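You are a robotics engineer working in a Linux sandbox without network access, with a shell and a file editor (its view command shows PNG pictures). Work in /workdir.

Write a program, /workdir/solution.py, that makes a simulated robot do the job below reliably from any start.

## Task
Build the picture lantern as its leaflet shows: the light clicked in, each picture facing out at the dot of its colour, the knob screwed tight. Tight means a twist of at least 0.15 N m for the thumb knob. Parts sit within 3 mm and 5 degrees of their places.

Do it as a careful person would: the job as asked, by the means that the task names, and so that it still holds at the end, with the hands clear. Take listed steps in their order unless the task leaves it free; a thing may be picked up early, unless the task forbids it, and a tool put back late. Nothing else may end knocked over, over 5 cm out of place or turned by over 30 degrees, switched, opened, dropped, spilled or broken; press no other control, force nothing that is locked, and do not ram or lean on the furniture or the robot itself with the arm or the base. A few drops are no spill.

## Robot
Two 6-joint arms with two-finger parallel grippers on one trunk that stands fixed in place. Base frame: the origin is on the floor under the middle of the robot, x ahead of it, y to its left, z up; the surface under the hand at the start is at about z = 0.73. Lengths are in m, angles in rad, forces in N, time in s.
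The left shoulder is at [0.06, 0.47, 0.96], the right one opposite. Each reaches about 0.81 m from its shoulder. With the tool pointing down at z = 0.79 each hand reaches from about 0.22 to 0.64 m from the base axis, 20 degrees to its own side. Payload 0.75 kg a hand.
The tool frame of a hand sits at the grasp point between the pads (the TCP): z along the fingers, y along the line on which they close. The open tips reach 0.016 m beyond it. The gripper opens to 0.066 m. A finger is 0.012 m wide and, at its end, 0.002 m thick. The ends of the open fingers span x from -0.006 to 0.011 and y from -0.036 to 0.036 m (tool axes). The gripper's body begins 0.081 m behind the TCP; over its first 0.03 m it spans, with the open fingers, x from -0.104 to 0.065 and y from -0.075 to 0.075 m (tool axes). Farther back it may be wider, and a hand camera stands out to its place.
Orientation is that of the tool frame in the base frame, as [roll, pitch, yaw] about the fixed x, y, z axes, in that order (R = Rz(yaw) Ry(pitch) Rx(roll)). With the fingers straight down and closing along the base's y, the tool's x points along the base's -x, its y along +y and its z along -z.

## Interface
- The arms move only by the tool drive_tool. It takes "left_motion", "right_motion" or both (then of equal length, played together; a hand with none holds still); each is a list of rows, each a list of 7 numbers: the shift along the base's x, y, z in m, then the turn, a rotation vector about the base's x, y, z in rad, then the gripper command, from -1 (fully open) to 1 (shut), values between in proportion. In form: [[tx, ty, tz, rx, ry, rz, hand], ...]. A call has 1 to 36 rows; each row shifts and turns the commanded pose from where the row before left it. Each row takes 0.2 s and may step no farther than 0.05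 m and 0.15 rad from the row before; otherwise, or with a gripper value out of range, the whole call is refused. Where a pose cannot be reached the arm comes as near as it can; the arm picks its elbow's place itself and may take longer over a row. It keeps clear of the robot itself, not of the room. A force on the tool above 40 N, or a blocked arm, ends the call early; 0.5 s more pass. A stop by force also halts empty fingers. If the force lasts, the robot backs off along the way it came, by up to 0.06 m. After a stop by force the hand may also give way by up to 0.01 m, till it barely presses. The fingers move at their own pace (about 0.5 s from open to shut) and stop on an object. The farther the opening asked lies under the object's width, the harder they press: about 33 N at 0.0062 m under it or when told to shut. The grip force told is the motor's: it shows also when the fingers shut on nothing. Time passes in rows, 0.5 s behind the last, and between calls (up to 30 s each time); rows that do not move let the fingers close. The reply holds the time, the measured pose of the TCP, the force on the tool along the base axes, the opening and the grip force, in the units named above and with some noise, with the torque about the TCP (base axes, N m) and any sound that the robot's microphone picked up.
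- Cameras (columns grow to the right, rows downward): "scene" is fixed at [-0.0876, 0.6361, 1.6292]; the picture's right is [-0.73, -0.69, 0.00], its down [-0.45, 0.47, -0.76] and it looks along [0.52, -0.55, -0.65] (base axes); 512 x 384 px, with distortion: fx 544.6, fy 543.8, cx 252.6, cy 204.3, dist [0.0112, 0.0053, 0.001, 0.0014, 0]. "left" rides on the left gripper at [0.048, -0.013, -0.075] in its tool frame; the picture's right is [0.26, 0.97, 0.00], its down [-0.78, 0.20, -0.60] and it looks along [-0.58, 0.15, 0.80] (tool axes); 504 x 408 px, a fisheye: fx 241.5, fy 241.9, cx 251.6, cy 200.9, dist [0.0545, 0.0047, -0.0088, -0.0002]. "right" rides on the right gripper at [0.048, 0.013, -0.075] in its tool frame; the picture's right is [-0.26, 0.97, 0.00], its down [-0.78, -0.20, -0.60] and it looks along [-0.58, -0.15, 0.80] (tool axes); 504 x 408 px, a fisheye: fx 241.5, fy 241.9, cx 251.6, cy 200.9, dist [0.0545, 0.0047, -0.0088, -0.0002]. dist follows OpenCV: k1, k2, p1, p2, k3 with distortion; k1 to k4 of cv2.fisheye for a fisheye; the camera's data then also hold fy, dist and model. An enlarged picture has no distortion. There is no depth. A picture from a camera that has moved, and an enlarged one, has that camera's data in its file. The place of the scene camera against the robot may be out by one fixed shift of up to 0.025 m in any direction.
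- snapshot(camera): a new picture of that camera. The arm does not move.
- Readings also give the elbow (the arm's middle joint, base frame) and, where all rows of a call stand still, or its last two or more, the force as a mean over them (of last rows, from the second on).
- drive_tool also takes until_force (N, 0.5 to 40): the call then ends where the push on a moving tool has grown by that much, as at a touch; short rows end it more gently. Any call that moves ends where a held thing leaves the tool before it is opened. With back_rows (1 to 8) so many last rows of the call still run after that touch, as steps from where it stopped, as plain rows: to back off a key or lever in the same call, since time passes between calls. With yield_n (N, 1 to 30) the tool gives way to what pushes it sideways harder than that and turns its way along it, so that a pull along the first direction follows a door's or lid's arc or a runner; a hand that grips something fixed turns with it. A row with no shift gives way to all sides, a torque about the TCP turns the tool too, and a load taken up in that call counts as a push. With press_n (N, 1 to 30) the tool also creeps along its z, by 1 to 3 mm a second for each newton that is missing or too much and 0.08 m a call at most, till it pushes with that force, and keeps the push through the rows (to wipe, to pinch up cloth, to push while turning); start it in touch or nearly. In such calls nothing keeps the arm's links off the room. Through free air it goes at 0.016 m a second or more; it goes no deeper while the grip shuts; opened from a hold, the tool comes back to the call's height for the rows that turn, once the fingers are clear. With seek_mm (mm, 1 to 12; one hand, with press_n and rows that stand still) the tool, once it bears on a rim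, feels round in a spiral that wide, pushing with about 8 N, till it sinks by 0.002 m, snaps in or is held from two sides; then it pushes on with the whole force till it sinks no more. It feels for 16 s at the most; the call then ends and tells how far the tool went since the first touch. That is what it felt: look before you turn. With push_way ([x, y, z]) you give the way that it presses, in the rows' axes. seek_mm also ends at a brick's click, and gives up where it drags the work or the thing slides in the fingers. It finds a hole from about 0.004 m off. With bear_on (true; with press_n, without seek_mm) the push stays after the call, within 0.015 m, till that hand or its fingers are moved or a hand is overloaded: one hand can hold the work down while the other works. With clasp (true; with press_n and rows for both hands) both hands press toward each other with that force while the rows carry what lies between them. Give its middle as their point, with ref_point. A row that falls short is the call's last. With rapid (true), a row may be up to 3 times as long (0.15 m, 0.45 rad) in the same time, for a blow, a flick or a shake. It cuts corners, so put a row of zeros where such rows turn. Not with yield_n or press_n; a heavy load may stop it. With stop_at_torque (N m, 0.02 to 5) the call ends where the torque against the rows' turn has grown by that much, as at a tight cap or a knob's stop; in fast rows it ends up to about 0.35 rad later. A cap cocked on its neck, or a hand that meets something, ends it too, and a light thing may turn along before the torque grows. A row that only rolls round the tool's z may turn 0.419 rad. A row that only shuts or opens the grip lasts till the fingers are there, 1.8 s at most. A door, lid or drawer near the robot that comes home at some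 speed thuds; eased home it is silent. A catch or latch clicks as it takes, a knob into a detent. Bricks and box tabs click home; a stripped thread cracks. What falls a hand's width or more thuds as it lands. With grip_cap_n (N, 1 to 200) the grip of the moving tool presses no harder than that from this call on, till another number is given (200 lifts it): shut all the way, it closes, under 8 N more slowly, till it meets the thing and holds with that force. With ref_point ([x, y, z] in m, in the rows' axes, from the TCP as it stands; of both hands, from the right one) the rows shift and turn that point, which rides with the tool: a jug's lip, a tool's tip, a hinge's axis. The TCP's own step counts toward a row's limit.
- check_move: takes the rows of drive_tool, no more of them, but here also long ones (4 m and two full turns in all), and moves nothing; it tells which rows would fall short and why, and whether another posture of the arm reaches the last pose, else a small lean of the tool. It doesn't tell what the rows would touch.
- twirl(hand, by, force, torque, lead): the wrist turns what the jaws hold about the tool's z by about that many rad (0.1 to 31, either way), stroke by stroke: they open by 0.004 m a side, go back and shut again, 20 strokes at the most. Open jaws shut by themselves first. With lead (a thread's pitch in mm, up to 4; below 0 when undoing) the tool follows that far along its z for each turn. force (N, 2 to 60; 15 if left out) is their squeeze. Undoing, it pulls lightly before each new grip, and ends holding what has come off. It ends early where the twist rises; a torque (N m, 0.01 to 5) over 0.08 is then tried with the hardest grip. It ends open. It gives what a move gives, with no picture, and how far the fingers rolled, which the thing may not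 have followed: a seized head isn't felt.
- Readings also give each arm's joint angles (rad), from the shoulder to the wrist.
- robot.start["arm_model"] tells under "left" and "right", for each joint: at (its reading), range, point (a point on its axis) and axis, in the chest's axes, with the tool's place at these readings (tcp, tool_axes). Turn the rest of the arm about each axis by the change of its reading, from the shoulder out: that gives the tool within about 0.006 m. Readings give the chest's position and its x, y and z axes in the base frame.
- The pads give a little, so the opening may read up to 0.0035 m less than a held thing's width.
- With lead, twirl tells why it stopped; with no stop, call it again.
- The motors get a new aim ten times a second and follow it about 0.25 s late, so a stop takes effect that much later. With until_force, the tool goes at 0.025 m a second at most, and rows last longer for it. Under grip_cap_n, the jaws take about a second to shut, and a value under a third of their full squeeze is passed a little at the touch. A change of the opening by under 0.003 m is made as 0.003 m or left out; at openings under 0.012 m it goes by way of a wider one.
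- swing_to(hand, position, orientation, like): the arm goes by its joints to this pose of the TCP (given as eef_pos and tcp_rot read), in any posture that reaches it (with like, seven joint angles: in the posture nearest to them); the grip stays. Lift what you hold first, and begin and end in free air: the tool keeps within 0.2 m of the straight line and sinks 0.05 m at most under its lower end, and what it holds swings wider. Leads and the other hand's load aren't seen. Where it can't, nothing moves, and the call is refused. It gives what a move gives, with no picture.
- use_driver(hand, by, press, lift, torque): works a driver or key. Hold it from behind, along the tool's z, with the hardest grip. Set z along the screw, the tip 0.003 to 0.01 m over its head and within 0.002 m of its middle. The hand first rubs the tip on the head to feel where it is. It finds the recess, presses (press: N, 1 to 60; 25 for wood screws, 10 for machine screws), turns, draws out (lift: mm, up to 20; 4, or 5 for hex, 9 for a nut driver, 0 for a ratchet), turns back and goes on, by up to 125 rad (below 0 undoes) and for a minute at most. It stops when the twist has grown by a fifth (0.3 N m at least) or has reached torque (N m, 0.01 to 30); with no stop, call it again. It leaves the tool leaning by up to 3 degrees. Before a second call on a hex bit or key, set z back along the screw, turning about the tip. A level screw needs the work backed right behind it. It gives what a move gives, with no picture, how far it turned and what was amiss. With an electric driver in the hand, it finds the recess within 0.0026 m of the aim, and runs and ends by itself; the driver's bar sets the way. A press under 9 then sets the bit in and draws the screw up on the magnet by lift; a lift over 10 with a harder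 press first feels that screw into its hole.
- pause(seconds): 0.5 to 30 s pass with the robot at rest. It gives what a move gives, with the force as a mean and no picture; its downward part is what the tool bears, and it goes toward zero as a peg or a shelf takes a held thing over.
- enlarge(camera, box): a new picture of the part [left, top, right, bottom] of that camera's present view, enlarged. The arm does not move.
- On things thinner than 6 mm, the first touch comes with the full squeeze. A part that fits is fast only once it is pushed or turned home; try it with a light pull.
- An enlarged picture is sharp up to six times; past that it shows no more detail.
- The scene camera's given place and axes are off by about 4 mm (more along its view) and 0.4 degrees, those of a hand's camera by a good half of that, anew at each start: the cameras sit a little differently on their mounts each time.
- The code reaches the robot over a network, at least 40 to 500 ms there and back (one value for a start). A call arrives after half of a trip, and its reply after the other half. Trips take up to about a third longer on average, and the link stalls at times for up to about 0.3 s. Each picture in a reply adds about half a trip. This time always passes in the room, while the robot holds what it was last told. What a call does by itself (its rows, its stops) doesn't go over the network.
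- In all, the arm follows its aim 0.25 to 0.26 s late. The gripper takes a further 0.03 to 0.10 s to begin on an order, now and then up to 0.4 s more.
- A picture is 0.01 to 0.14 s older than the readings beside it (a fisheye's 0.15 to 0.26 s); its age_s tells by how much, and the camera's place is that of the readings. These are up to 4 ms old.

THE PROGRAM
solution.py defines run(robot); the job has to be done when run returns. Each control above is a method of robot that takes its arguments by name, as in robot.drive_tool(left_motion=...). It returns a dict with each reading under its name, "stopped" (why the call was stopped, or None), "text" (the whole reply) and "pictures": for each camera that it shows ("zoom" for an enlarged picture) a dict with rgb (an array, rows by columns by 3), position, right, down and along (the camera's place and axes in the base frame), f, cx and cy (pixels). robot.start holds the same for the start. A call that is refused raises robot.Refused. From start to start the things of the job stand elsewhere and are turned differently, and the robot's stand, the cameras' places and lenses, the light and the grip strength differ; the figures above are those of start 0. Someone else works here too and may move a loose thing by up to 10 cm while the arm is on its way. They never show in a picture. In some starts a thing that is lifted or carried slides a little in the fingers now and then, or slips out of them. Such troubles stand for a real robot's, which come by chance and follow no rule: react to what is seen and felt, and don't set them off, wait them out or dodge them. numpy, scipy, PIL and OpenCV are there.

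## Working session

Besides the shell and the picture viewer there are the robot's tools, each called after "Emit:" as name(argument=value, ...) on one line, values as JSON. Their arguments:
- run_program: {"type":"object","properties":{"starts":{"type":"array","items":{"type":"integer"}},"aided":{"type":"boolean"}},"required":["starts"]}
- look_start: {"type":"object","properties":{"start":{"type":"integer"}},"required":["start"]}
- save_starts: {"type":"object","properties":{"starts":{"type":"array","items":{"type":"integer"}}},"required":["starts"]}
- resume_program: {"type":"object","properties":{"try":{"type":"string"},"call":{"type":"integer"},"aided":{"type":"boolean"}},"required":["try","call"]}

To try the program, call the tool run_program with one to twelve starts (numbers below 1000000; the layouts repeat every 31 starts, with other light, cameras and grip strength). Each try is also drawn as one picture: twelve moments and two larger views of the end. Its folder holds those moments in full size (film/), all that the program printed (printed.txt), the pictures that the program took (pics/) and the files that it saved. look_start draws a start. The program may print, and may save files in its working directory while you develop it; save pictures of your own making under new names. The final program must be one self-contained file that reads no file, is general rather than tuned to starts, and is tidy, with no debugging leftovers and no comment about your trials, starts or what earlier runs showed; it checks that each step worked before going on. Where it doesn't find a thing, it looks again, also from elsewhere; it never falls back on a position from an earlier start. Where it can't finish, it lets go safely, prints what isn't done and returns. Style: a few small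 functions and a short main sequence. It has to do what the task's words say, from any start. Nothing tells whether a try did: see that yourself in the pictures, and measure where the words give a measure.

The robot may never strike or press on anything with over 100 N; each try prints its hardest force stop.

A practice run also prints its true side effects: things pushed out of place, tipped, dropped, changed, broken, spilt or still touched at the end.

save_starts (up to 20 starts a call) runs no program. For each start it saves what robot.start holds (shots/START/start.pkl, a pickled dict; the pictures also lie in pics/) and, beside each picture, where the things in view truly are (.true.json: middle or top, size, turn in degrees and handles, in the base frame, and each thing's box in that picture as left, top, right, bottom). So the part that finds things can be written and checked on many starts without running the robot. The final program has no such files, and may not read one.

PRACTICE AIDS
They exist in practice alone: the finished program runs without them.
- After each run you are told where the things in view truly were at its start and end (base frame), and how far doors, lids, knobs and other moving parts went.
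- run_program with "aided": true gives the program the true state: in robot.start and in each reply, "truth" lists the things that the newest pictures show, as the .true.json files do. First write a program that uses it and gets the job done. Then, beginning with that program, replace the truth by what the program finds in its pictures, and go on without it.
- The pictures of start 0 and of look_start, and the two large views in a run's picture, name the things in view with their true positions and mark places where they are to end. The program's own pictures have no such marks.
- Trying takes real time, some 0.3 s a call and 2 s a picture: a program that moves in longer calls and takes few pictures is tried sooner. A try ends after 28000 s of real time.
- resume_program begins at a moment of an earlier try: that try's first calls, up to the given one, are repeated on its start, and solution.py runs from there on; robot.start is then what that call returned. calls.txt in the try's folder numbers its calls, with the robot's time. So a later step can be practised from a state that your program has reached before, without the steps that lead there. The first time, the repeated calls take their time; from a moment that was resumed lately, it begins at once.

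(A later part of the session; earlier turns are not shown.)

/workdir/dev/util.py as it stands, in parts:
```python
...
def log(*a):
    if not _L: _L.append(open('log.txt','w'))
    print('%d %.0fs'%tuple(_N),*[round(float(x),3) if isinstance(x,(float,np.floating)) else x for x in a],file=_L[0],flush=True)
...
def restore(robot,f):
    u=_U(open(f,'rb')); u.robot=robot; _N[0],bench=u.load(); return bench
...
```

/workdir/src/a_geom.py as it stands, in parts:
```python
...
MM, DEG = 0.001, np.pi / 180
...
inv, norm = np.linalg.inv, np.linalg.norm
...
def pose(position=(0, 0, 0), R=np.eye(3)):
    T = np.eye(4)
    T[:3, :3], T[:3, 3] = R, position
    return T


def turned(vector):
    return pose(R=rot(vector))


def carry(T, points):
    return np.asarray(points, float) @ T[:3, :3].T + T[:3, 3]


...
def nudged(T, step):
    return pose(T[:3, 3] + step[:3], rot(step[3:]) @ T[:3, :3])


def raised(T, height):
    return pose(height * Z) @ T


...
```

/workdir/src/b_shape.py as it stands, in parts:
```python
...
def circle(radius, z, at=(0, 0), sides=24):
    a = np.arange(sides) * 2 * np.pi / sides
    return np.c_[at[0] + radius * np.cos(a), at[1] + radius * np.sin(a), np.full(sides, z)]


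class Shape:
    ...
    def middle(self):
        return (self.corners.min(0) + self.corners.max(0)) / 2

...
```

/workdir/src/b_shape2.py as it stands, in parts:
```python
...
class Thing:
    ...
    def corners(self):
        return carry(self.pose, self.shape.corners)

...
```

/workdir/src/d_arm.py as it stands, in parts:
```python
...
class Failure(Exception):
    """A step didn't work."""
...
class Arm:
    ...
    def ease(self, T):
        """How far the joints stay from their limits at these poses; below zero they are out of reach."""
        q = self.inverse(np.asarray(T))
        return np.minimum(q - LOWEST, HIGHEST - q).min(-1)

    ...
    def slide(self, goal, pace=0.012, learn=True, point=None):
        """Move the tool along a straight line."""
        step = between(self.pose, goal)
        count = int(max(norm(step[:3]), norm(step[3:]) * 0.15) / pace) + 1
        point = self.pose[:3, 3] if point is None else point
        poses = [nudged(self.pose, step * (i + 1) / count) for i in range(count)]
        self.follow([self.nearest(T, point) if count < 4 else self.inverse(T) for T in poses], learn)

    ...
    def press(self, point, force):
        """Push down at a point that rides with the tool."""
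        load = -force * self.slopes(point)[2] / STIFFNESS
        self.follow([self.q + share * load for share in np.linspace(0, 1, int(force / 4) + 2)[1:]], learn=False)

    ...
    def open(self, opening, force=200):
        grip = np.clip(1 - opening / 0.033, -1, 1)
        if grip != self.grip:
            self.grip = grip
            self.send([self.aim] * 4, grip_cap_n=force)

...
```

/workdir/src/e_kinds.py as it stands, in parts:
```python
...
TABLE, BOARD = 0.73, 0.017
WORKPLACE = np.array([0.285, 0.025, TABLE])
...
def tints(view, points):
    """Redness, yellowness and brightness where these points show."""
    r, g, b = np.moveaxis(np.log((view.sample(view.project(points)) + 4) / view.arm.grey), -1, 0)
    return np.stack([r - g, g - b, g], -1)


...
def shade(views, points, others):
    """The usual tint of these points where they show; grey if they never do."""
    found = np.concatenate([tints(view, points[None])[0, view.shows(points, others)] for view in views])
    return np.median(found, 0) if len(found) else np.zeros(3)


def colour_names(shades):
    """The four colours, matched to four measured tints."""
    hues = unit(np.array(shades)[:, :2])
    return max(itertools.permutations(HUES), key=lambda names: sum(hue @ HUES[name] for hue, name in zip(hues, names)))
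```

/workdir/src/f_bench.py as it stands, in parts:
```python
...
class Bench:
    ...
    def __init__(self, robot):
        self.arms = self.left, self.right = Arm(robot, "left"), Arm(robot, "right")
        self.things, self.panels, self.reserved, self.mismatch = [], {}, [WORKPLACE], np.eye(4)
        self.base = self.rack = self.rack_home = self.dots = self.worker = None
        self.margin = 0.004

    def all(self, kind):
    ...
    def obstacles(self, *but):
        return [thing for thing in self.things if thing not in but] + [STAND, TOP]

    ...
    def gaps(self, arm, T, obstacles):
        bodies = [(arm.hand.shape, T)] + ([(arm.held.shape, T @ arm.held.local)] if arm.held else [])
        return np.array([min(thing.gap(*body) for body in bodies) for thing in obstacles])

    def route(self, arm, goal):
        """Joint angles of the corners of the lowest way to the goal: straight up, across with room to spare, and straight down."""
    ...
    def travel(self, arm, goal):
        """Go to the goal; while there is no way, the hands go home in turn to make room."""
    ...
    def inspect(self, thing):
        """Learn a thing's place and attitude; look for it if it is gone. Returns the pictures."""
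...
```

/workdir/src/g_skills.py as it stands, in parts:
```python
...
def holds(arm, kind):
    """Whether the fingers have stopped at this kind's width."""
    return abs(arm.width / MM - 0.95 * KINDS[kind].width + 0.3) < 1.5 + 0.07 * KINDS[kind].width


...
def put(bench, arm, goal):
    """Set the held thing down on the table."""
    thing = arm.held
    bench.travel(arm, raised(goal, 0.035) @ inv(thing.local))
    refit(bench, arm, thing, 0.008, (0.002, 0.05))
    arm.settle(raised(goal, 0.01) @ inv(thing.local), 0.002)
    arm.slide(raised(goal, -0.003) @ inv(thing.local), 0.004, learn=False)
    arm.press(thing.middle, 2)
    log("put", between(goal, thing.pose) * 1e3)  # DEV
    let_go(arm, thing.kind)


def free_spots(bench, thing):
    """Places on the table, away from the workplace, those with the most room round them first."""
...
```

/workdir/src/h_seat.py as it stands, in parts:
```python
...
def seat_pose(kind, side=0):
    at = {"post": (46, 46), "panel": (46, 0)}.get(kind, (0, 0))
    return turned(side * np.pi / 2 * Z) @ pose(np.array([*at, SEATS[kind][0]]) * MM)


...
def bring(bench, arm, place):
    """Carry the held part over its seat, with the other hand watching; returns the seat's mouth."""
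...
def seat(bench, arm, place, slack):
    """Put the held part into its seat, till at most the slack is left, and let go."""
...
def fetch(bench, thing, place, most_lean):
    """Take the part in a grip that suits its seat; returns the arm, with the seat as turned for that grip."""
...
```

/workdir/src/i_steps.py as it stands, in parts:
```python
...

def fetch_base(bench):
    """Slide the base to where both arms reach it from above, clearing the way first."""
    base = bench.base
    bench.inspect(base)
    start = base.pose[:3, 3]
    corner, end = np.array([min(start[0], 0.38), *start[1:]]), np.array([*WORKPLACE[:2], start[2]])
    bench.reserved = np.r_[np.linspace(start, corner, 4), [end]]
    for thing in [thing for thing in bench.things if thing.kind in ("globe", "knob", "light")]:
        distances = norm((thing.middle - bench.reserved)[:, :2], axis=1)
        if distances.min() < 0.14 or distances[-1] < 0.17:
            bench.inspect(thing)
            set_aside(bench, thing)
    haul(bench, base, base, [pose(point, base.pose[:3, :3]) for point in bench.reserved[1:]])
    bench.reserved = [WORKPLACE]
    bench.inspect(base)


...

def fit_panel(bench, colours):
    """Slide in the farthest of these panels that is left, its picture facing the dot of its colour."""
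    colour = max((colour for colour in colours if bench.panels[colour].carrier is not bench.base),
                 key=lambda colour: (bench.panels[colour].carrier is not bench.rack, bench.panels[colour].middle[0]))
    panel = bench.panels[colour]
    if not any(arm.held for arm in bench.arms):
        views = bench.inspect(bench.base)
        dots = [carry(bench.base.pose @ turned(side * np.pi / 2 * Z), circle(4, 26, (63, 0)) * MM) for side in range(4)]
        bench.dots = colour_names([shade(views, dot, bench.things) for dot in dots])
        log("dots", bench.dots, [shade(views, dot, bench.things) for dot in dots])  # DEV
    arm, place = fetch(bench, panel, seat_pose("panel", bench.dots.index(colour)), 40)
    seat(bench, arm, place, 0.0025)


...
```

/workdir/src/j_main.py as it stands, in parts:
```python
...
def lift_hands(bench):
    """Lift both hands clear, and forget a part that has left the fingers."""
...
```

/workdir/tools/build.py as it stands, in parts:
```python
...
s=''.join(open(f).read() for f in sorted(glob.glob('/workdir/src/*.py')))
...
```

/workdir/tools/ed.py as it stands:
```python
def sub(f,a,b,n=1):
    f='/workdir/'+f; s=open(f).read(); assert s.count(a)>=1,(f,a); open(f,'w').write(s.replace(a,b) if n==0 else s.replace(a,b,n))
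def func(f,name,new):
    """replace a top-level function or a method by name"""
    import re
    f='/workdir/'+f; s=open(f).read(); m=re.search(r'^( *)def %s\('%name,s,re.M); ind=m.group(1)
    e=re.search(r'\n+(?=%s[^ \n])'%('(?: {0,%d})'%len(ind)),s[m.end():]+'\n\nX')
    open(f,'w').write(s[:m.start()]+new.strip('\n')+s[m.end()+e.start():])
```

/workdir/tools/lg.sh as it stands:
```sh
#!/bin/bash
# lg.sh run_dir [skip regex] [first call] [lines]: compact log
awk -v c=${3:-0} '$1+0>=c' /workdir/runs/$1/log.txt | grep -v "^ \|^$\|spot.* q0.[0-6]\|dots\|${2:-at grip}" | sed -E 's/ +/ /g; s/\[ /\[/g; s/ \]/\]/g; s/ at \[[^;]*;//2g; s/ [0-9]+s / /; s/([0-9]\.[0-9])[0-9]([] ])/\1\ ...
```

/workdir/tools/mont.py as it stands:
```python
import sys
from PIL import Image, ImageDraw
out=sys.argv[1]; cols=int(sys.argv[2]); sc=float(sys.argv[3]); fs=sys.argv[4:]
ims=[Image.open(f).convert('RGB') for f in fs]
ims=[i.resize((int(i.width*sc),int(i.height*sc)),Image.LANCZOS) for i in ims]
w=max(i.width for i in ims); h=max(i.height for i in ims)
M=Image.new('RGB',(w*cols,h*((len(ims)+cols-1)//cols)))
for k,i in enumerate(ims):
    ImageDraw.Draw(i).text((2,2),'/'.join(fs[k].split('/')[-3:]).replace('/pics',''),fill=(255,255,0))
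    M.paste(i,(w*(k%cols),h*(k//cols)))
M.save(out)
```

```bash
cd /workdir; bash tools/lg.sh 052_start77 'zzzz' 128 40; sed -n 140,152p runs/052_start77/moves.txt | cut -c1-260; tail -12 runs/052_start71/log.txt | cut -c1-220; cat dev/t3.py; cat tools/b.sh tools/build.py
```

```text
130 inspect [127, 130] at [482.7 -333.8 735.9] tilt 1.1 yaw 0.5;
130 plan light right 1.053 tilt 1.053
133 refit [133] at [482.4 -333.9 738.5] tilt 0.3 yaw 155.3; [-0.2 -0.1 2.5 17.3 -1.8 -3.5]
135 refit [135] at [482.6 -333.8 738.5] tilt 0.5 yaw 155.6; [0.2 0.1 -0. -2.7 2.1 5.3]
138 at grip [-1. -0.8 -0.7 3.1 2.8 0.7]
139 shut 42.4 29.8 [-0.9 -0.7 -0.6 8.2 -2.7 0.6]
142 refit [142] at [482.8 -334.1 777.7] tilt 0.2 yaw 155.6; [0.2 0.1 -0.1 4.6 -5.6 -0.6]
145 refit [145] at [357.7 -339.9 763.8] tilt 0.3 yaw 149.8; [0.0 0. -0.0 0.3 -0.9 2.4]
147 STOPPED stopped in row 5 (right hand): the force on the tool passed its limit at 45 N (the readings are from after the stop); the commanded pose is now the measured o
147 RETRY Failure('stopped in row 5 (right hand): the force on the tool passed its limit at 45 N (the readings are from after the stop); the commanded pose is now the mea
156 inspect [153, 156] kit q0.9 at [553.7 282.2 729.9] tilt 0.7 yaw -4.1;
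156 rack parts [(0.8), (0.81), (0.83), (0.83), (0.94), (0.93), (0.91), (0.93)]
162 inspect [159, 162] base q0.9 at [583.4 33.2 730.1] tilt 0.5 yaw 8.4;
169 inspect [166, 169] at [416.1 -33.7 729.4] tilt 0.7 yaw 2.0;
169 plan globe right 0.738 tilt 0.738
173 refit [173] at [416.2 -34.3 732.8] tilt 0.4 yaw 107.3; [0.1 -0.5 2.5 1.2 17.4 5.2]
175 refit [175] at [416.4 -34.2 732.] tilt 0.7 yaw 107.3; [0.1 0.1 -0.7 6.3 -9.1 1.1]
177 at grip [0.4 -0.0 -0.3 -0.3 1.1 3.1]
178 shut 37.4 30.1 [0.9 -0.1 -0.3 -0.8 0.3 3.1]
181 refit [181] at [416.4 -35.2 770.2] tilt 2.0 yaw 106.8; [0.2 0.2 -0.7 10.3 -17.8 -10.3]
184 refit [184] at [331.3 -181.5 763.9] tilt 0.9 yaw 90.4; [0.0 -0.0 0.2 1.5 -14.9 8.1]
190 put [0.8 1.1 1.4 7.7 -8.7 0.3]
200 inspect [197, 200] at [331.4 -178.6 728.5] tilt 0.5 yaw 90.9;
200 plan base left 30.2 tilt 0.462
203 refit [203] base q0.9 at [582.4 31.5 730.5] tilt 0.6 yaw 8.3; [-1.0 -1.7 -0.3 2.6 2.6 -1.2]
205 refit [205] base q0.9 at [582.7 30.8 731.] tilt 0.6 yaw 8.2; [0.3 -0.6 0.4 -0.8 -3.8 -1.1]
210 at grip [2.5 1.6 1.4 1.1 -4.2 -0.1]
211 shut 52.4 29.6 [3.2 0.3 1.9 -7.6 -8.3 0.2]
214 hauled [17.8 13.3 4.9 0.5 -9.2 39.8]
217 plan base left 0.838 tilt 0.838
220 refit [220] base q0.9 at [396.2 47.5 730.4] tilt 0.7 yaw 10.5; [-1.6 0.8 -5.3 3.7 13.2 -2.9]
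222 refit [222] base q0.9 at [396.4 47. 730.6] tilt 0.7 yaw 10.5; [0.2 -0.5 0.1 0.1 -0.5 0.0]
225 at grip [-0.0 -0.3 -1.6 -2.8 3.3 1.7]
226 shut 52.4 30.5 [0.4 -0.3 -1.7 -7.0 3.6 2.7]
227 hauled [6.4 3.2 -0.8 4.7 -4.6 10.0]
235 inspect [232, 235] base q0.9 at [293.7 30.6 729.7] tilt 0.4 yaw 8.9;
235 CHECKPOINT base 235
241 inspect [238, 241] at [363.5 -344.6 730.5] tilt 2.1 yaw 150.2;
241 plan light right 2.1 tilt 2.11
244 refit [244] at [363.8 -344. 732.7] tilt 0.1 yaw 148.1; [0.2 0.5 1.8 30.8 -18.1 -2.2]
left 221 -0.88507 0.73532 1.3716 0.07388 0.987 -1.02068 -0.88723 0.73783 1.37868 0.07247 0.98716 -1.02765 0.0 -1.6 2.3 0.07 0.03 0.06 0.066 0.2
left 223 -0.88146 0.76937 1.3716 0.07493 0.95441 -1.02088 -0.88253 0.77056 1.38271 0.0713 0.95029 -1.02547 0.4 -1.9 0.7 0.06 0.04 0.05 0.066 0.0
left 224 -0.88146 0.78461 1.3716 0.07468 0.93808 -1.02098 -0.88247 0.78882 1.38134 0.07081 0.94127 -1.02508 -1.5 1.3 2.1 0.04 0.07 0.08 0.066 0.1
left 225 -0.88146 0.78461 1.3716 0.07459 0.93022 -1.02112 -0.88225 0.79066 1.37972 0.06839 0.93397 -1.02544 -1.1 1.4 2.4 0.08 -0.01 0.04 0.066 0.1
left 226 -0.88146 0.78461 1.3716 0.07459 0.93022 -1.02112 -0.88029 0.79017 1.38107 0.06473 0.93016 -1.02235 0.7 -1.2 3.9 0.14 0.29 0.05 0.0524 30.5
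left 227 -1.1031 0.63346 1.62551 0.07023 0.79277 -1.20122 -1.08316 0.6683 1.63057 0.07265 0.79847 -1.20363 5.1 -6.1 -0.1 0.43 0.11 -0.03 0.0524 30.1
left 228 -1.1031 0.63346 1.62551 0.07023 0.79277 -1.20122 -1.09536 0.66084 1.63251 0.06245 0.794 -1.1985 1.8 -4.3 -2.5 0.01 -0.02 0.02 0.066 0.0
left 229 -1.10363 0.6025 1.62463 0.0687 0.81848 -1.20035 -1.09578 0.63101 1.63324 0.06139 0.81866 -1.19782 2.0 -3.6 -4.0 -0.11 -0.01 0.0 0.066 0.0
left 230 -1.10342 0.52174 1.59464 0.06893 0.91322 -1.20051 -1.09549 0.55055 1.60822 0.06044 0.91857 -1.19581 0.0 -0.2 -2.8 -0.05 -0.03 -0.02 0.066 0.1
left 231 -1.2921 0.24403 1.5492 0.24149 1.12821 -0.90338 -1.28726 0.27303 1.56217 0.23384 1.13671 -0.91205 -0.2 -0.4 -2.7 -0.03 0.04 0.07 0.066 0.1
left 233 -0.92865 0.17422 1.70465 -0.15284 1.02025 0.82714 -0.93045 0.19948 1.70494 -0.14997 1.03166 0.82084 3.9 -5.4 -1.3 0.05 0.03 0.04 0.066 0.0
left 234 -0.88032 0.16799 1.72111 -0.21322 1.00583 1.07218 -0.88535 0.19295 1.72184 -0.20388 1.01211 1.05534 3.0 -5.2 0.8 0.11 0.03 0.04 0.066 0.1
right 236 -0.05272 -0.05234 2.50596 0.8315 0.67292 -1.75971 -0.03931 -0.05287 2.51599 0.80562 0.67074 -1.73102 3.9 0.0 -2.3 -0.06 -0.01 -0.05 0.066 0.1
1104 1385s seated? [  0.87   1.35  93.08 106.66 -15.97   4.03]
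1105 1389s RETRY Failure("the panel doesn't go in") 
1109 1397s MAKE WAY left for left
1113 1411s Traceback (most recent call last):
  File "solution.py", line 1947, in steps
    try: f(bench)
         ~^^^^^^^
  File "solution.py", line 1958, in g
    if not insist(bench,f) and f is not return_rack: withdraw(bench); raise Failure('gave up')
                                                                      ^^^^^^^^^^^^^^^^^^^^^^^^
<run_path>.Failure: gave up

NAMES_="cal find base click globe drag post0 post1 post2 post3 panel0 panel1 panel2 back panel3 plate roof knob".split()
def need(f):
    def g(bench):
        if not insist(bench,f) and f is not return_rack: withdraw(bench); raise Failure('gave up')
    return g
TODO=[(n,need(f)) for n,(_,f) in zip(NAMES_,STEPS)]+[('away',withdraw)]
def spoil(bench):
    (knob,),(roof,)=bench.all('knob'),bench.all('roof'); arm=bench.worker
    clasp(arm,knob,15,.0045); T=arm.pose; arm.slide(raised(T,.014),.004); arm.settle(pose([.004,.004,.013])@T); arm.slide(pose([.004,.004,.006])@T,.003,False); arm.open(.066)
    arm.slide(raised(arm.pose,.04))
SPOIL=os.path.exists('/workdir/tmp/spoil')
def run(robot): steps(robot,TODO[:-1]+[('spoil',spoil),('knob2',need(fit_knob))]*SPOIL+TODO[-1:])
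def told(arm):
    t=arm.robot.truth; t=t.get('things',t) if isinstance(t,dict) else t
    try: return ' '.join('%s %.1f/%.1f'%(x['name'].split()[-1],x['centre'][2]*1e3,x['yaw']) for x in t if x['name'].split()[-1] in('knob','roof','plate','base'))
    except Exception as e: return repr(e)+str(t)[:200]
def stress(bench):
    global TIGHT
    TIGHT=.6
    (knob,),(roof,)=bench.all('knob'),bench.all('roof')
    log('result',tighten(bench,knob,roof)); straighten(bench,knob,roof)
if os.path.exists('/workdir/tmp/stress'): TODO.insert(-1,('stress',stress))
#!/bin/bash
# b.sh [last step] : dev build; a resumed run finds its checkpoint by the time
cd /workdir; echo "" > tmp/r.py
[ -n "$1" ] && echo "TODO=TODO[:[n for n,_ in TODO].index('$1')+1]" >> tmp/r.py
python3 tools/build.py dev/t3.py tmp/r.py
"""build.py [dev files...] : concatenates src/*.py (+ dev/util.py + dev files) into solution.py; without dev files the '# DEV' lines are stripped"""
import sys,glob
s=''.join(open(f).read() for f in sorted(glob.glob('/workdir/src/*.py')))
if sys.argv[1:]:
    for f in ['/workdir/dev/util.py']+sys.argv[1:]: s+='\n\n'+open(f).read()
else: s=''.join(l for l in s.splitlines(True) if not l.rstrip().endswith('# DEV'))
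open('/workdir/solution.py','w').write(s.rstrip('\n')+'\n')
compile(s,'solution.py','exec')
```

```bash
cd /workdir; grep -E "^right 1(3[89]|4[0-9]) " runs/052_start77/moves.txt | cut -c1-200; sed -n 143,149p runs/052_start77/calls.txt | cut -c1-300; ls runs/052_start77/o | awk -F_ '$1>=140 && $1<=146' | head; ls runs/052_start77/o | head -3; ls runs/052_start77 runs/052_start77/film; cat dev/util.py | sed -n 1,200p
```

```text
right 138 0.31148 0.59441 1.68024 -0.02609 0.81838 -0.03192 0.31607 0.62754 1.67446 -0.02451 0.82882 -0.03397 5.5 2.2 -3.1 0.03 0.01 -0.02 0.066 0.1
right 139 0.31148 0.59441 1.68024 -0.02609 0.81838 -0.03192 0.31499 0.62415 1.68083 -0.02012 0.81892 -0.03785 4.7 1.5 0.3 0.02 0.03 -0.07 0.0424 29.8
right 140 0.31039 0.54817 1.66664 -0.02214 0.85836 -0.03517 0.31516 0.58191 1.67596 -0.02187 0.86399 -0.03523 0.3 -0.1 -3.8 -0.02 -0.05 0.04 0.0424 29.8
right 141 0.31039 0.50706 1.65927 -0.02172 0.90896 -0.03604 0.31461 0.53903 1.67447 -0.02099 0.90635 -0.03704 0.6 -1.0 -4.5 -0.01 -0.05 0.06 0.0424 29.5
right 143 0.41788 0.09434 2.13264 -0.02899 0.86312 0.16766 0.411 0.11666 2.12818 -0.02305 0.86904 0.15325 4.0 1.0 -1.8 0.01 0.02 0.05 0.0424 29.7
right 144 0.41998 0.2948 2.18788 -0.02875 0.64101 0.173 0.41957 0.29181 2.1886 -0.03045 0.64501 0.17732 1.1 0.4 1.5 0.03 0.06 0.0 0.0424 29.9
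right 146 0.40444 0.36748 2.18788 -0.01616 0.56623 0.14959 0.41372 0.35808 2.18857 -0.01561 0.575 0.1542 -3.8 -0.8 11.3 -0.1 -0.07 -0.09 0.0303 30.5
right 147 0.4038 0.41291 2.18911 -0.02575 0.52042 0.16052 0.41191 0.35858 2.18667 -0.01448 0.5672 0.15347 -1.2 0.5 4.6 -0.09 -0.05 0.0 0.0303 30.2
right 149 0.40714 0.35496 2.17801 -0.01696 0.55995 0.15179 0.41245 0.35757 2.18607 -0.01278 0.57473 0.15255 -1.2 1.1 3.7 -0.04 -0.03 0.0 0.0421 0.1
143 294.4 s drive_tool
144 296.1 s drive_tool
145 296.4 s enlarge
146 298.6 s drive_tool
147 300.4 s drive_tool
148 302.1 s drive_tool
149 303.9 s drive_tool
0142_refit_light_41.pkl
0142_refit_light_41.png
0145_refit_light_42.pkl
0145_refit_light_42.png
0004_pads_pads_1.pkl
0004_pads_pads_1.png
0006_pads_pads_2.pkl
runs/052_start77:
calls.txt
ck.txt
ck_away.pkl
ck_back.pkl
ck_base.pkl
ck_cal.pkl
ck_click.pkl
ck_drag.pkl
ck_find.pkl
ck_globe.pkl
ck_knob.pkl
ck_panel0.pkl
ck_panel1.pkl
ck_panel2.pkl
ck_panel3.pkl
ck_plate.pkl
ck_post0.pkl
ck_post1.pkl
ck_post2.pkl
ck_post3.pkl
ck_roof.pkl
droop.txt
film
film.png
log.txt
moves.txt
o
pics
printed.txt
solution.py
v

runs/052_start77/film:
00_0s.png
01_52s.png
02_119s.png
03_197s.png
04_312s.png
05_486s.png
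06_798s.png
07_988s.png
08_1220s.png
09_1502s.png
10_1849s.png
11_2231s.png
import pickle,time,os
np.set_printoptions(precision=2,suppress=True,linewidth=200)
_L=[]; _N=[0,0.0]
def log(*a):
    if not _L: _L.append(open('log.txt','w'))
    print('%d %.0fs'%tuple(_N),*[round(float(x),3) if isinstance(x,(float,np.floating)) else x for x in a],file=_L[0],flush=True)
class Spy:
    def __init__(s,r): s.r=r; s.start=r.start; s.truth={}
    def __getattr__(s,n):
        if n.startswith('__') or n=='r': raise AttributeError(n)
        f=getattr(s.r,n)
        if n=='Refused': return f
        def g(**k):
            _N[0]+=1; out=f(**k); _N[1]=out.get('t',_N[1])
            if 'truth' in out and 'pictures' in out and out['pictures']: s.truth=out['truth']
            if out.get('stopped'): log('STOPPED',out['stopped'])
            return out
        return g
    def __getstate__(s): return {'start':None,'truth':{}}
    def __setstate__(s,d): s.__dict__.update(d)
def note_picture(arm,v):
    v.n=_N[0]; os.makedirs('v',exist_ok=True)
    d={k:x for k,x in v.__dict__.items() if k not in('smooth','blockers','rgb','arm','fields')}
    d.update(png=cv2.imencode('.png',v.rgb[...,::-1].astype(np.uint8))[1],tool=v.blockers[0].pose,armname=arm.name,grey=arm.grey)
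    pickle.dump(d,open('v/%04d.pkl'%v.n,'wb'))
_F=[0]
def note_fit(tag,views,things,others,*more):
    if more and more[-1] is False: return
    os.makedirs('o',exist_ok=True); ims=[]; _F[0]+=1
    for v in views:
        im=np.zeros((504,504,3),np.uint8); im[:v.rgb.shape[0]]=v.rgb[...,::-1]
        for t in things:
            for u in v.project(carry(t.pose,outline(v,t,others)[0])): cv2.circle(im,tuple(np.round(u).astype(int).tolist()),0,(0,0,255),-1)
        ims.append(im)
    name='o/%04d_%s_%s_%d'%(views[-1].n,tag,things[0].kind,_F[0])
    cv2.imwrite(name+'.png',np.hstack(ims))
    pickle.dump(dict(views=[(v.n,v.pose) for v in views],things=[(t.kind,t.pose) for t in things],others=[(t.kind,t.pose) for t in others if t not in things]),open(name+'.pkl','wb'))
    log(tag,[v.n for v in views],*['%s q%.2f at %s tilt %.1f yaw %.1f;'%(t.kind,getattr(t,'quality',0),(t.pose[:3,3]*1e3).round(1),tilt(t.pose)/DEG,bearing(t.pose[:3,0])/DEG) for t in things],*more)
def note_travel(arm,goal):
    with open('droop.txt','a') as f: print(arm.name,_N[0],*arm.q.round(4),*arm.droop.round(4),*(between(goal,arm.pose)*1e3).round(1),file=f)
def note_move(arm):
    r=arm.reply; n=arm.name
    with open('moves.txt','a') as f: print(n,_N[0],*arm.inverse(arm.aim).round(5),*arm.inverse(arm.read).round(5),*r[n+'_ft_force'],*r[n+'_moment'],arm.width,r[n+'_finger_force'],file=f)
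    for k in r:
        if 'sound' in k or 'hear' in k: log('SOUND',r[k])
class _P(pickle.Pickler):
    def persistent_id(s,o):
        if isinstance(o,type) and o.__name__ in('Arm','Thing','Shape','View','Bench','Lantern') : return 'c'+o.__name__
        if isinstance(o,Spy): return 'r'
        if isinstance(o,Shape):
            for k,v in SHAPES.items():
                if v is o: return 's'+k
class _U(pickle.Unpickler):
    def persistent_load(s,k): return s.robot if k=='r' else globals()[k[1:]] if k[0]=='c' else SHAPES[k[1:]]
def save(name,bench):
    for t in bench.things: t.__dict__.pop('views',None)
    for a in bench.arms: a.reply={k:v for k,v in a.reply.items() if k!='pictures'}; a.lens.fields={}
    _P(open('ck_%s.pkl'%name,'wb')).dump((_N[0],bench)); log('CHECKPOINT',name,_N[0])
    with open('ck.txt','a') as f: print(name,_N[0],_N[1],file=f)
def restore(robot,f):
    u=_U(open(f,'rb')); u.robot=robot; _N[0],bench=u.load(); return bench
def steps(robot,todo):
    """todo: list of (name, function(bench)); resume: (run dir, name of the last step done)"""
    import traceback
    robot=Spy(robot); resume=None
    if robot.start['t']>1:
        import glob
        L=[(abs(float(l.split()[2])-robot.start['t']),-int(f.split('/')[3][:3]),f.split('/')[3],l.split()[0]) for f in glob.glob('/workdir/runs/*/ck.txt') for l in open(f)]
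        far=lambda r:round(sum(norm(a.read[:3,3]-robot.start[a.name+'_eef_pos']) for a in restore(robot,'/workdir/runs/%s/ck_%s.pkl'%r[2:]).arms),2)
        best=min([l for l in L if l[0]<min(L)[0]+3],key=lambda l:(far(l),l)); resume=best[2:]; print('resume',best)
    if resume:
        bench=restore(robot,'/workdir/runs/%s/ck_%s.pkl'%resume); todo=todo[[n for n,_ in todo].index(resume[1])+1:]
    else: bench=Bench(robot)
    for name,f in todo:
        try: f(bench)
        except Exception as e:
            log(traceback.format_exc()); print('FAILED in',name,repr(e)); return
        save(name,bench)
    print('done')
def named(bench,kind): return [t for t in bench.things if t.kind==kind]
```

```bash
cd /workdir; python3 tools/mont.py tmp/m.png 2 1 runs/052_start77/o/0142_refit_light_41.png runs/052_start77/o/0145_refit_light_42.png; ls runs/052_start77/pics | sed -n 55,75p; grep -n "tray" runs/052_start77/log.txt | head -5
```

```text
094_zoom.json
094_zoom.png
095_zoom.json
095_zoom.png
096_zoom.json
096_zoom.png
097_zoom.json
097_zoom.png
098_zoom.json
098_zoom.png
099_zoom.json
099_zoom.png
1005_right.json
1005_right.png
1006_zoom.json
1006_zoom.png
100_zoom.json
100_zoom.png
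1010_zoom.json
1010_zoom.png
1011_zoom.json
22:83 178s spot [83] tray q0.94 at [ 549.  -245.8  727.1] tilt 0.7 yaw 0.3; 0.357 0.583 True
30:94 194s spot [94] tray q0.96 at [ 553.6 -243.8  728.4] tilt 0.2 yaw 0.4; 0.807 0.811 True
35:107 222s inspect [104, 107] tray q0.98 at [ 552.4 -243.6  728.4] tilt 0.2 yaw 0.4;
```

View /workdir/tmp/m.png

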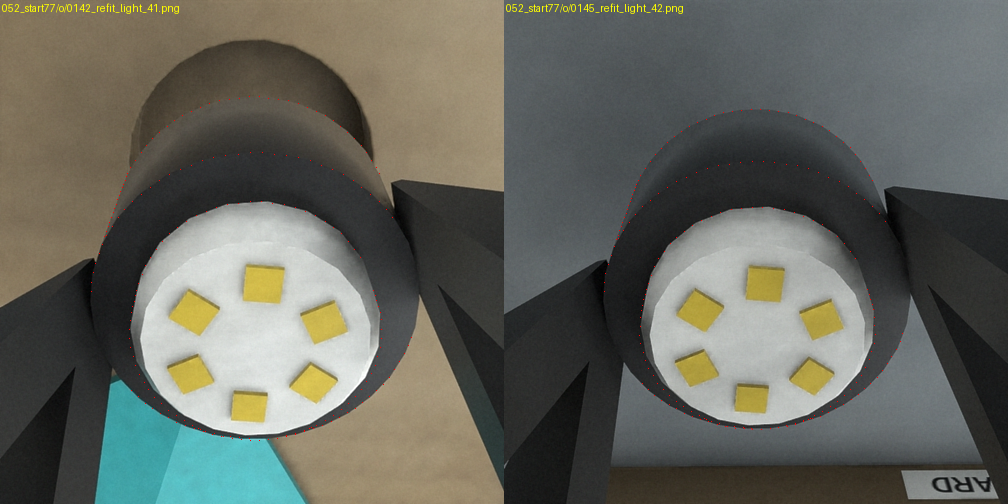

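```bash
cd /workdir; cat > tmp/e.py <<'EOF'
import sys; sys.path.insert(0,'tools')
from ed import sub, func
sub('src/g_skills.py','''    arm.slide(raised(goal, -0.003) @ inv(thing.local), 0.004, learn=False)
    arm.press(thing.middle, 2)
''','''    if holds(arm, thing.kind):
        arm.slide(raised(goal, -0.003) @ inv(thing.local), 0.004, learn=False)
        arm.press(thing.middle, 2)
''')
sub('src/f_bench.py','''        self.base = self.rack = self.rack_home = self.dots = self.worker = None
        self.margin = 0.004
''','''        self.base = self.rack = self.rack_home = self.worker = None
        self.dots, self.margin = np.zeros((4, 3)), 0.004
''')
sub('src/i_steps.py','''def fetch_base(bench):''','''def survey_dots(bench):
    """Find the base's pose anew, and add what shows of its four dots to what is known of their tints."""
    views = bench.inspect(bench.base)
    dots = [carry(bench.base.pose @ turned(side * np.pi / 2 * Z), circle(4, 26, (63, 0)) * MM) for side in range(4)]
    bench.dots += [shade(views, dot, bench.things) for dot in dots]
    log("dots", colour_names(bench.dots), bench.dots.ravel())  # DEV


def fetch_base(bench):''')
sub('src/i_steps.py','''    bench.reserved = [WORKPLACE]
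    bench.inspect(base)
''','''    bench.reserved = [WORKPLACE]
    survey_dots(bench)
''')
func('src/i_steps.py','fit_panel','''def fit_panel(bench, colours):
    """Slide in the farthest of these panels that is left, its picture facing the dot of its colour."""
    colour = max((colour for colour in colours if bench.panels[colour].carrier is not bench.base),
                 key=lambda colour: (bench.panels[colour].carrier is not bench.rack, bench.panels[colour].middle[0]))
    if not any(arm.held for arm in bench.arms):
        survey_dots(bench)
    if bench.dots.any(1).sum() < 3:
        raise Failure("can't make out the dots")
    seat(bench, *fetch(bench, bench.panels[colour], seat_pose("panel", colour_names(bench.dots).index(colour)), 40), 0.0025)
''')
func('src/j_main.py','withdraw','''def lay_down(bench, arm):
    """Set the held thing on the first free spot that the arm can reach."""
    thing = arm.held
    for spot, turn in itertools.product(free_spots(bench, thing), (0, 0.8, -0.8, 1.6, -1.6)):
        goal = nudged(thing.pose, np.r_[(spot - thing.pose[:3, 3])[:2], TABLE - thing.corners[:, 2].min(), turn * Z])
        tools = [raised(goal, height) @ inv(thing.local) for height in (0.012, 0.04)]
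        if arm.ease(tools).min() > 0.05 and bench.gaps(arm, tools[0], bench.obstacles(thing)).min() > 0.008:
            return put(bench, arm, goal)


def withdraw(bench):
    """Lay down whatever is still held, and take both hands away."""
    for arm in bench.arms:
        for _ in range(2):
            with contextlib.suppress(Failure):
                if arm.held:
                    lay_down(bench, arm)
        with contextlib.suppress(Failure):
            arm.open(0.066)
            bench.travel(arm, arm.home)
''')
EOF
python3 tmp/e.py; sed -n 1,69p src/a_geom.py; cat src/h_zknob.py; cat tools/mock.py
```

```text
"""Builds the picture lantern with two arms, guided by shape fits in the hand cameras."""
import collections
import contextlib
import functools
import itertools

import cv2
import numpy as np
from scipy.optimize import least_squares
from scipy.spatial import ConvexHull
from scipy.spatial.transform import Rotation

# ---------------------------------------------------------------- geometry

MM, DEG = 0.001, np.pi / 180
X, Y, Z = np.eye(3)
inv, norm = np.linalg.inv, np.linalg.norm


def rot(vector):
    return Rotation.from_rotvec(np.array(vector, float)).as_matrix()


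def rotvec(R):
    return Rotation.from_matrix(R).as_rotvec()


def pose(position=(0, 0, 0), R=np.eye(3)):
    T = np.eye(4)
    T[:3, :3], T[:3, 3] = R, position
    return T


def turned(vector):
    return pose(R=rot(vector))


def carry(T, points):
    return np.asarray(points, float) @ T[:3, :3].T + T[:3, 3]


def between(A, B):
    """Shift and turn, in base axes, that lead from pose A to pose B."""
    return np.r_[B[:3, 3] - A[:3, 3], rotvec(B[:3, :3] @ A[:3, :3].T)]


def nudged(T, step):
    return pose(T[:3, 3] + step[:3], rot(step[3:]) @ T[:3, :3])


def raised(T, height):
    return pose(height * Z) @ T


def backed(T, length):
    return T @ pose(-length * Z)


def unit(v):
    return v / np.maximum(norm(v, axis=-1, keepdims=True), 1e-12)


def bearing(v):
    return np.arctan2(v[1], v[0])


def tilt(T):
    return np.arccos(np.clip(T[..., 2, 2], -1, 1))



# ---------------------------------------------------------------- screwing the knob

ROOF_TOP, STROKE = 0.034, 2.6
TIGHT, AMPLE = 0.2, 0.27


def start_knob(bench, knob, roof):
    """Set the knob on the stud and give it a first turn."""
    arm, place = fetch(bench, knob, seat_pose("knob"), 0)
    mouth = bring(bench, arm, place)
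    enter(bench, arm, place, mouth)
    observe(bench, arm, knob, mouth)
    miss = offset(bench, knob, place)
    log("on stud", miss * 1e3)  # DEV
    if miss[2] + norm(miss[:2]) > depth(knob):
        raise Failure("the knob misses the stud")
    knob.attach(roof)
    arm.held = None
    arm.roll(STROKE - arm.q[5], knob.middle)
    let_go(arm, "knob")


def attend(bench, knob, roof):
    """Bring the nearer hand over the knob, and the other to where it can watch."""
    arm = bench.worker = bench.nearer(bench.base.middle)
    grip = knob_grip(arm, knob)
    post_watcher(bench, bench.partner(arm), knob.middle, alike("knob", grip, 12))
    arm.open(0.066)
    bench.travel(arm, raised(grip, 0.04))
    bench.mismatch = np.eye(4)
    observe(bench, arm, roof, knob.middle)


def gauge(bench, knob, roof):
    """How much of the roof shows under the knob's rim, and how far the roof is twisted on the base."""
    arm, base = bench.worker, Thing("base", bench.base.pose)
    refit(bench, arm, roof, 0.006, turns=np.outer((0.1, -0.1, -0.2), Z))
    view = bench.partner(arm).picture(np.r_[knob.corners, base.corners])
    view.pose, view.blockers = bench.mismatch @ view.pose, view.blockers + [arm.hand]
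    others = [thing for thing in bench.things if thing is not bench.base]
    fit([view], [roof], {view: (0.004, 0.01)}, (20, 20, 12, 6, 3, 2), others)
    fit([view], [base], {base: (0.004, 0.04)}, (20, 20, 12, 6, 3, 2), others)
    sides = bearing(carry(inv(roof.pose), view.pose[:3, 3])) + np.r_[-0.8:-0.35:4j, 0.35:0.8:4j]
    rim = (0.0136 * spin(Z, sides) @ X)[:, None] + np.outer(ROOF_TOP + np.arange(-1, 11, 0.1) * MM, Z)
    gap = (np.median((tints(view, carry(roof.pose, rim))[..., 1] < 0.3).sum(1)) * 0.1 - 1) * MM
    knob.local, miss = pose((ROOF_TOP + max(gap, 0)) * Z), between(likest("roof", base.pose @ seat_pose("roof"), roof.pose), roof.pose)
    note_fit("gauge", [view], [roof, knob, base], others, "gap", gap * 1e3, "miss", miss * 1e3, told(arm))  # DEV
    if gap > 0.0098:
        knob.attach(None)
        raise Failure("the knob isn't on the stud")
    if miss[2] > 0.0035 or norm(miss[3:5]) > 0.045:
        roof.attach(None)
        raise Failure("the lantern's top has come off the posts")
    return gap, miss[5]


def knob_grip(arm, knob):
    """The tool pose, rolled as the hand is now, that has the middle of the pads on the knob's rim."""
    facing = likest("knob", knob.pose, arm.pose @ turned(np.pi * X))
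    return facing @ pose(0.007 * Z, rot(np.pi * X) @ rot(-PADS[0] / (TOOL + PADS[2]) * Y)) @ pose(-PADS)


def back_off(bench, knob, roof, roll):
    """Let the knob go, roll the hand back over it and look."""
    arm = bench.worker
    arm.open(0.066)
    arm.settle(raised(knob_grip(arm, knob), 0.032), 0.006)
    arm.roll(roll - arm.q[5], arm.pads)
    return gauge(bench, knob, roof)


def clasp(arm, knob, force, lowest):
    """Take the knob by its rim, so that the fingertips stay clear of the roof."""
    grip = knob_grip(arm, knob)
    for _ in range(6):
        arm.open(0.066)
        arm.settle(raised(grip, 0.004), 0.002, arm.pads)
        arm.settle(grip, 0.001, arm.pads)
        arm.relax()
        arm.open(0, force)
        arm.relax()
        at = carry(inv(knob.pose), arm.pads)
        log("clasp", at * 1e3, arm.width * 1e3)  # DEV
        if holds(arm, "knob") and lowest < at[2] < 0.0105 and norm(at[:2]) < 0.003:
            return
    raise Failure("can't get a good grip on the knob")


def twiddle(arm, knob):
    """Turn the knob in a grip too light to strain the lantern, but only till the hand strays or starts to lift it."""
    clasp(arm, knob, 6, 0.0055)
    track = [arm.pads]
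    with contextlib.suppress(Failure):
        while arm.q[5] < STROKE - 0.1 and len(track) < 14:
            arm.roll(min(0.43, STROKE - arm.q[5]), arm.pads)
            track.append(arm.pads)
            if arm.pads[2] > np.min(track, 0)[2] + 0.001 or norm(arm.pads - track[0]) > 0.004:
                break
    log("twiddle", arm.q[5], ((np.array(track) - track[0])[:, 2] * 1e3).round(1), (arm.pads - track[0])[:2] * 1e3, arm.twist)  # DEV


def stroke(bench, knob, roof):
    """Turn the knob as far as the wrist goes; tells whether it may have got down to the roof by that."""
    arm, last = bench.worker, back_off(bench, knob, roof, -STROKE)[0] < 0.0013
    for _ in range(1 if last else 6):
        if arm.q[5] < STROKE - 1:
            twiddle(arm, knob)
    return last


def nudge(arm):
    """Roll the hand a little further; returns the torque that it takes."""
    arm.roll(0.035, arm.pads)
    return arm.twist


def wring(arm, knob, idle):
    """Bear down on the knob, which steadies the lantern, and turn it in small steps till the grip gives.

    Returns the greatest torque beyond that of the idle wrist, and whether the knob runs free."""
    twists, most = [0, 0], 0
    clasp(arm, knob, 200, 0.0065)
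    arm.press(arm.pads, 7)
    for count in range(30):
        twists.append(nudge(arm) - idle)
        most, height = max(most, np.mean(twists[-3:])), carry(inv(knob.pose), arm.pads)[2]
        if most > AMPLE or height < 0.0015 or count > 8 and np.mean(twists[-4:]) < 0.055:
            break
    log("tight ", "idle", idle, (np.array(twists) * 100).round(), carry(inv(knob.pose), arm.pads) * 1e3)  # DEV
    arm.relax()
    return most, most < 0.1 and height > 0.0035


def tighten(bench, knob, roof):
    """Turn the knob in the hardest grip, taking it anew where the fingers have slid off; tells whether it got tight."""
    arm = bench.worker
    back_off(bench, knob, roof, -1.5)
    idle = np.mean([nudge(arm) for _ in range(5)])
    for _ in range(6):
        torque, free = wring(arm, knob, idle)
        if free or back_off(bench, knob, roof, min(arm.q[5], 1.5))[0] > 0.001:
            return False
        if torque > TIGHT:
            return True
    return False


def straighten(bench, knob, roof):
    """Turn back, in a light grip, what the lantern's top has been twisted by."""
    arm = bench.worker
    for _ in range(4):
        twist = back_off(bench, knob, roof, 0)[1]
        if abs(twist) < 0.06:
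            return
        clasp(arm, knob, 6, 0.003)
        arm.roll(twist + 0.02, arm.pads, 0.03)
    raise Failure("the roof stays twisted")


def reseat(bench, knob, roof):
    """Lift the lantern's top by the knob, and set it on the posts anew."""
    if roof.carrier is None:
        attend(bench, knob, roof)
        clasp(bench.worker, knob, 15, 0.0045)
        roof.attach(bench.worker)
        bench.worker.held = roof
        bench.worker.slide(raised(bench.worker.pose, 0.02), 0.005)
    things, bench.things = bench.things, [thing for thing in bench.things if thing.kind not in ("plate", "knob")]
    try:
        seat(bench, bench.worker, roof.seat, 0.0025)
    finally:
        bench.things = things
"""mock.py start... : runs solution.py on a kinematic stand-in (no physics, no vision) to catch errors and unreachable plans"""
import sys,pickle,json,glob,os,time,numpy as np
NAMES={'lantern base':'base','light globe':'globe','ceiling plate':'plate','lantern roof':'roof','light module':'light','thumb knob':'knob'}
def go(start):
    S={'__name__':'sol'}; exec(compile(open('/workdir/solution.py').read(),'solution.py','exec'),S); globals().update({k:v for k,v in S.items() if not k.startswith('__')})
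    os.makedirs(f'/workdir/tmp/mock{start}',exist_ok=True); os.chdir(f'/workdir/tmp/mock{start}')
    st=pickle.load(open(f'/workdir/shots/{start}/start.pkl','rb')); tr={}
    for f in glob.glob(f'/workdir/shots/{start}/pics/*.true.json'):
        for t in json.load(open(f))['things']: tr[t['name']]=t
    truth={}
    for n,k in NAMES.items():
        t=tr[n]; a=t['tilt']*DEG; T=resting(k,np.array(t['centre']),a,start*1.3,(t['yaw']*DEG if a<1 else 0),t['foot_top_z'][0]); truth[k]=T
    c=np.array(tr['orange picture panel']['centre']); y=(tr['orange picture panel']['yaw']+90)*DEG
    truth['kit']=pose([c[0]+0.06*np.sin(y),c[1]-0.06*np.cos(y),TABLE],rot(y*Z)); truth['rack']=truth['kit']; truth['tray']=pose([truth['kit'][0,3],truth['kit'][1,3]-0.53,TABLE])
    class R:
        Refused=ValueError; start=st; calls=0; pics=0; t=0
        def __init__(s): s.a={n:Arm(s,n) for n in('left','right')}; s.T={n:a.read for n,a in s.a.items()}; s.w={n:.066 for n in s.a}; s.expect=0
        def reply(s):
            d={'stopped':None,'text':'','t':s.t}; s.calls+=1
            for n,a in s.a.items():
                q=a.inverse(s.T[n]); assert a.ease(s.T[n])>-0.12,('limit',n,q)
                d.update({n+'_eef_pos':s.T[n][:3,3],n+'_tcp_rot':Rotation.from_matrix(s.T[n][:3,:3]).as_euler('xyz'),n+'_width':s.w[n],n+'_finger_force':30,n+'_ft_force':[0]*3,n+'_moment':[0,0,0.5*(s.w[n]==s.expect)],
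                  n+'_joint angles':np.insert(q*([-1,1,1,-1,1,-1] if n=='left' else 1),2,0)})
            return d
        def drive_tool(s,**k):
            for n in s.a:
                for r in k.get(n+'_motion',[]):
                    assert np.isfinite(r).all(); s.T[n]=nudged(s.T[n],np.array(r[:6])); s.w[n]=0.033*(1-r[6]) if r[6]<1 else s.expect; s.t+=.2
            s.t+=.7; return s.reply()
        def twirl(s,**k): d=s.reply(); d['text']='tight'; return d
        def pause(s,**k): return s.reply()
        def snapshot(s,camera,**k):
            s.pics+=1; p=dict(st['pictures'][camera]); C=s.T[camera]@s.a[camera].mount; p.update(position=C[:3,3],right=C[:3,0],down=C[:3,1],along=C[:3,2]); return {'pictures':{camera:p,'zoom':p}}
        enlarge=snapshot
    rb=R()
    def fit_(views,things,*a,**k):
        for t in things: t.quality=1
    def locate_(views,thing,guesses,*a,**k):
        t=Thing(thing.kind,guesses[0],shape=thing.shape); t.quality=1; return [t]
    def spot_(self,arm,view,kind):
        t=Thing(kind,truth[kind]); t.quality=1; return t if view.shows(t.corners).mean()>.6 and norm(t.middle-view.pose[:3,3])<.5 else None
    jo=S['jaw_opening']
    def jo_(kind): rb.expect=KINDS[kind].width*MM; return jo(kind)
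    S.update(paint_share=lambda *a:1,fit=fit_,locate=locate_,quality=lambda *a,**k:1,exposure=lambda *a:1,jaw_opening=jo_,DEAD_BAND=0*DEAD_BAND,STIFFNESS=STIFFNESS*30,calibrate=lambda *a:True,note_picture=lambda arm,v:setattr(v,'n',0),note_fit=lambda *a:None,save=lambda *a:None,MOCK=True,confirm=lambda b,a,t,p,s:(setattr(t,"carrier",b.base),setattr(t,"local",p)),colour_names=lambda sh:('green','orange','purple','blue'))
    ti=S['tints']; S['tints']=lambda v,p: np.ones(p.shape) if p.shape==(8,120,3) else ti(v,p)
    S['Bench'].spot=spot_; S['Bench'].likeliest=lambda self,thing,views,others: locate_(views,thing,[thing.pose])[0]
    t0=time.time(); print('start',start,end=': '); S['run'](rb); print('   calls',rb.calls,'pics',rb.pics,'t',round(rb.t),'cpu',round(time.time()-t0))
for a in sys.argv[1:]: go(int(a))
```

```bash
cd /workdir; cat > tmp/e.py <<'EOF'
import sys; sys.path.insert(0,'tools')
from ed import sub, func
func('src/j_main.py','lay_down','''def lay_down(bench, arm):
    """Set the held thing on the first free spot to which the arm has a way."""
    thing = arm.held
    for spot, turn in itertools.product(free_spots(bench, thing), (0, 0.8, -0.8, 1.6, -1.6)):
        goal = nudged(thing.pose, np.r_[(spot - thing.pose[:3, 3])[:2], TABLE - thing.corners[:, 2].min(), turn * Z])
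        low, high = (raised(goal, height) @ inv(thing.local) for height in (0.012, 0.035))
        if arm.ease([low, high]).min() > 0.05 and bench.gaps(arm, low, bench.obstacles(thing)).min() > 0.008 and bench.route(arm, high):
            return put(bench, arm, goal)
    raise Failure("there is no room for the " + thing.kind)
''')
func('src/j_main.py','withdraw','''def withdraw(bench):
    """Lay down whatever is still held, and take both hands away."""
    for arm in bench.arms:
        with contextlib.suppress(Failure):
            if arm.held:
                lay_down(bench, arm)
            arm.open(0.066)
            bench.travel(arm, arm.home)
''')
sub('dev/util.py','''bench=restore(robot,'/workdir/runs/%s/ck_%s.pkl'%resume); todo=''','''bench=restore(robot,'/workdir/runs/%s/ck_%s.pkl'%resume); bench.dots=bench.dots if isinstance(bench.dots,np.ndarray) else np.zeros((4,3)); todo=''')
EOF
python3 tmp/e.py; sed -n 1,60p src/j_main.py; bash tools/b.sh
cat > tmp/r.py <<'EOF'
def quit_(bench):
    survey_dots(bench)
    arm,place=fetch(bench,bench.panels['blue'],seat_pose('panel',colour_names(bench.dots).index('blue')),40); bring(bench,arm,place); lift_hands(bench); withdraw(bench); log('held',[a.held for a in bench.arms])
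TODO=TODO[:[n for n,_ in TODO].index('panel1')+1]+[('quit',quit_)]
EOF
python3 tools/build.py dev/t3.py tmp/r.py; ls shots | tr '\n' ' '
```

```text
# ---------------------------------------------------------------- the job

def lift_hands(bench):
    """Lift both hands clear, and forget a part that has left the fingers."""
    for arm in bench.arms:
        with contextlib.suppress(Failure):
            if arm.held and not holds(arm, arm.held.kind):
                arm.held.attach(None)
                arm.held = None
            if not arm.held:
                arm.open(min(arm.width + 0.012, 0.066))
            arm.slide(raised(arm.pose, np.clip(0.97 - arm.pose[2, 3], 0, 0.12)), learn=False)


def insist(bench, step):
    """Do a step; after a mishap, clear up, look at the rack again and try anew. Tells whether it worked."""
    for attempt in range(5):
        bench.margin = 0.004 if attempt < 2 else 0
        try:
            if attempt and bench.panels and not any(arm.held for arm in bench.arms) and any(part.carrier is bench.rack for part in bench.things):
                survey_rack(bench)
            step(bench)
            return True
        except Exception as trouble:
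            print("trouble:", trouble)
            log("RETRY", repr(trouble), "" if isinstance(trouble, Failure) else __import__("traceback").format_exc())  # DEV
            lift_hands(bench)
    return False


def lay_down(bench, arm):
    """Set the held thing on the first free spot to which the arm has a way."""
    thing = arm.held
    for spot, turn in itertools.product(free_spots(bench, thing), (0, 0.8, -0.8, 1.6, -1.6)):
        goal = nudged(thing.pose, np.r_[(spot - thing.pose[:3, 3])[:2], TABLE - thing.corners[:, 2].min(), turn * Z])
        low, high = (raised(goal, height) @ inv(thing.local) for height in (0.012, 0.035))
        if arm.ease([low, high]).min() > 0.05 and bench.gaps(arm, low, bench.obstacles(thing)).min() > 0.008 and bench.route(arm, high):
            return put(bench, arm, goal)
    raise Failure("there is no room for the " + thing.kind)


def withdraw(bench):
    """Lay down whatever is still held, and take both hands away."""
    for arm in bench.arms:
        with contextlib.suppress(Failure):
            if arm.held:
                lay_down(bench, arm)
            arm.open(0.066)
            bench.travel(arm, arm.home)


STEPS = [
    ("finding the base", survey_base),
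    ("finding the parts", survey_parts),
    ("base", fetch_base),
    ("light", fit_light),
    ("globe", functools.partial(fit_part, kind="globe", most_lean=30)),
    ("drawing the rack near", pull_rack),
0 1 10 11 12 13 14 15 16 17 18 19 2 3 4 5 6 7 8 9 
```

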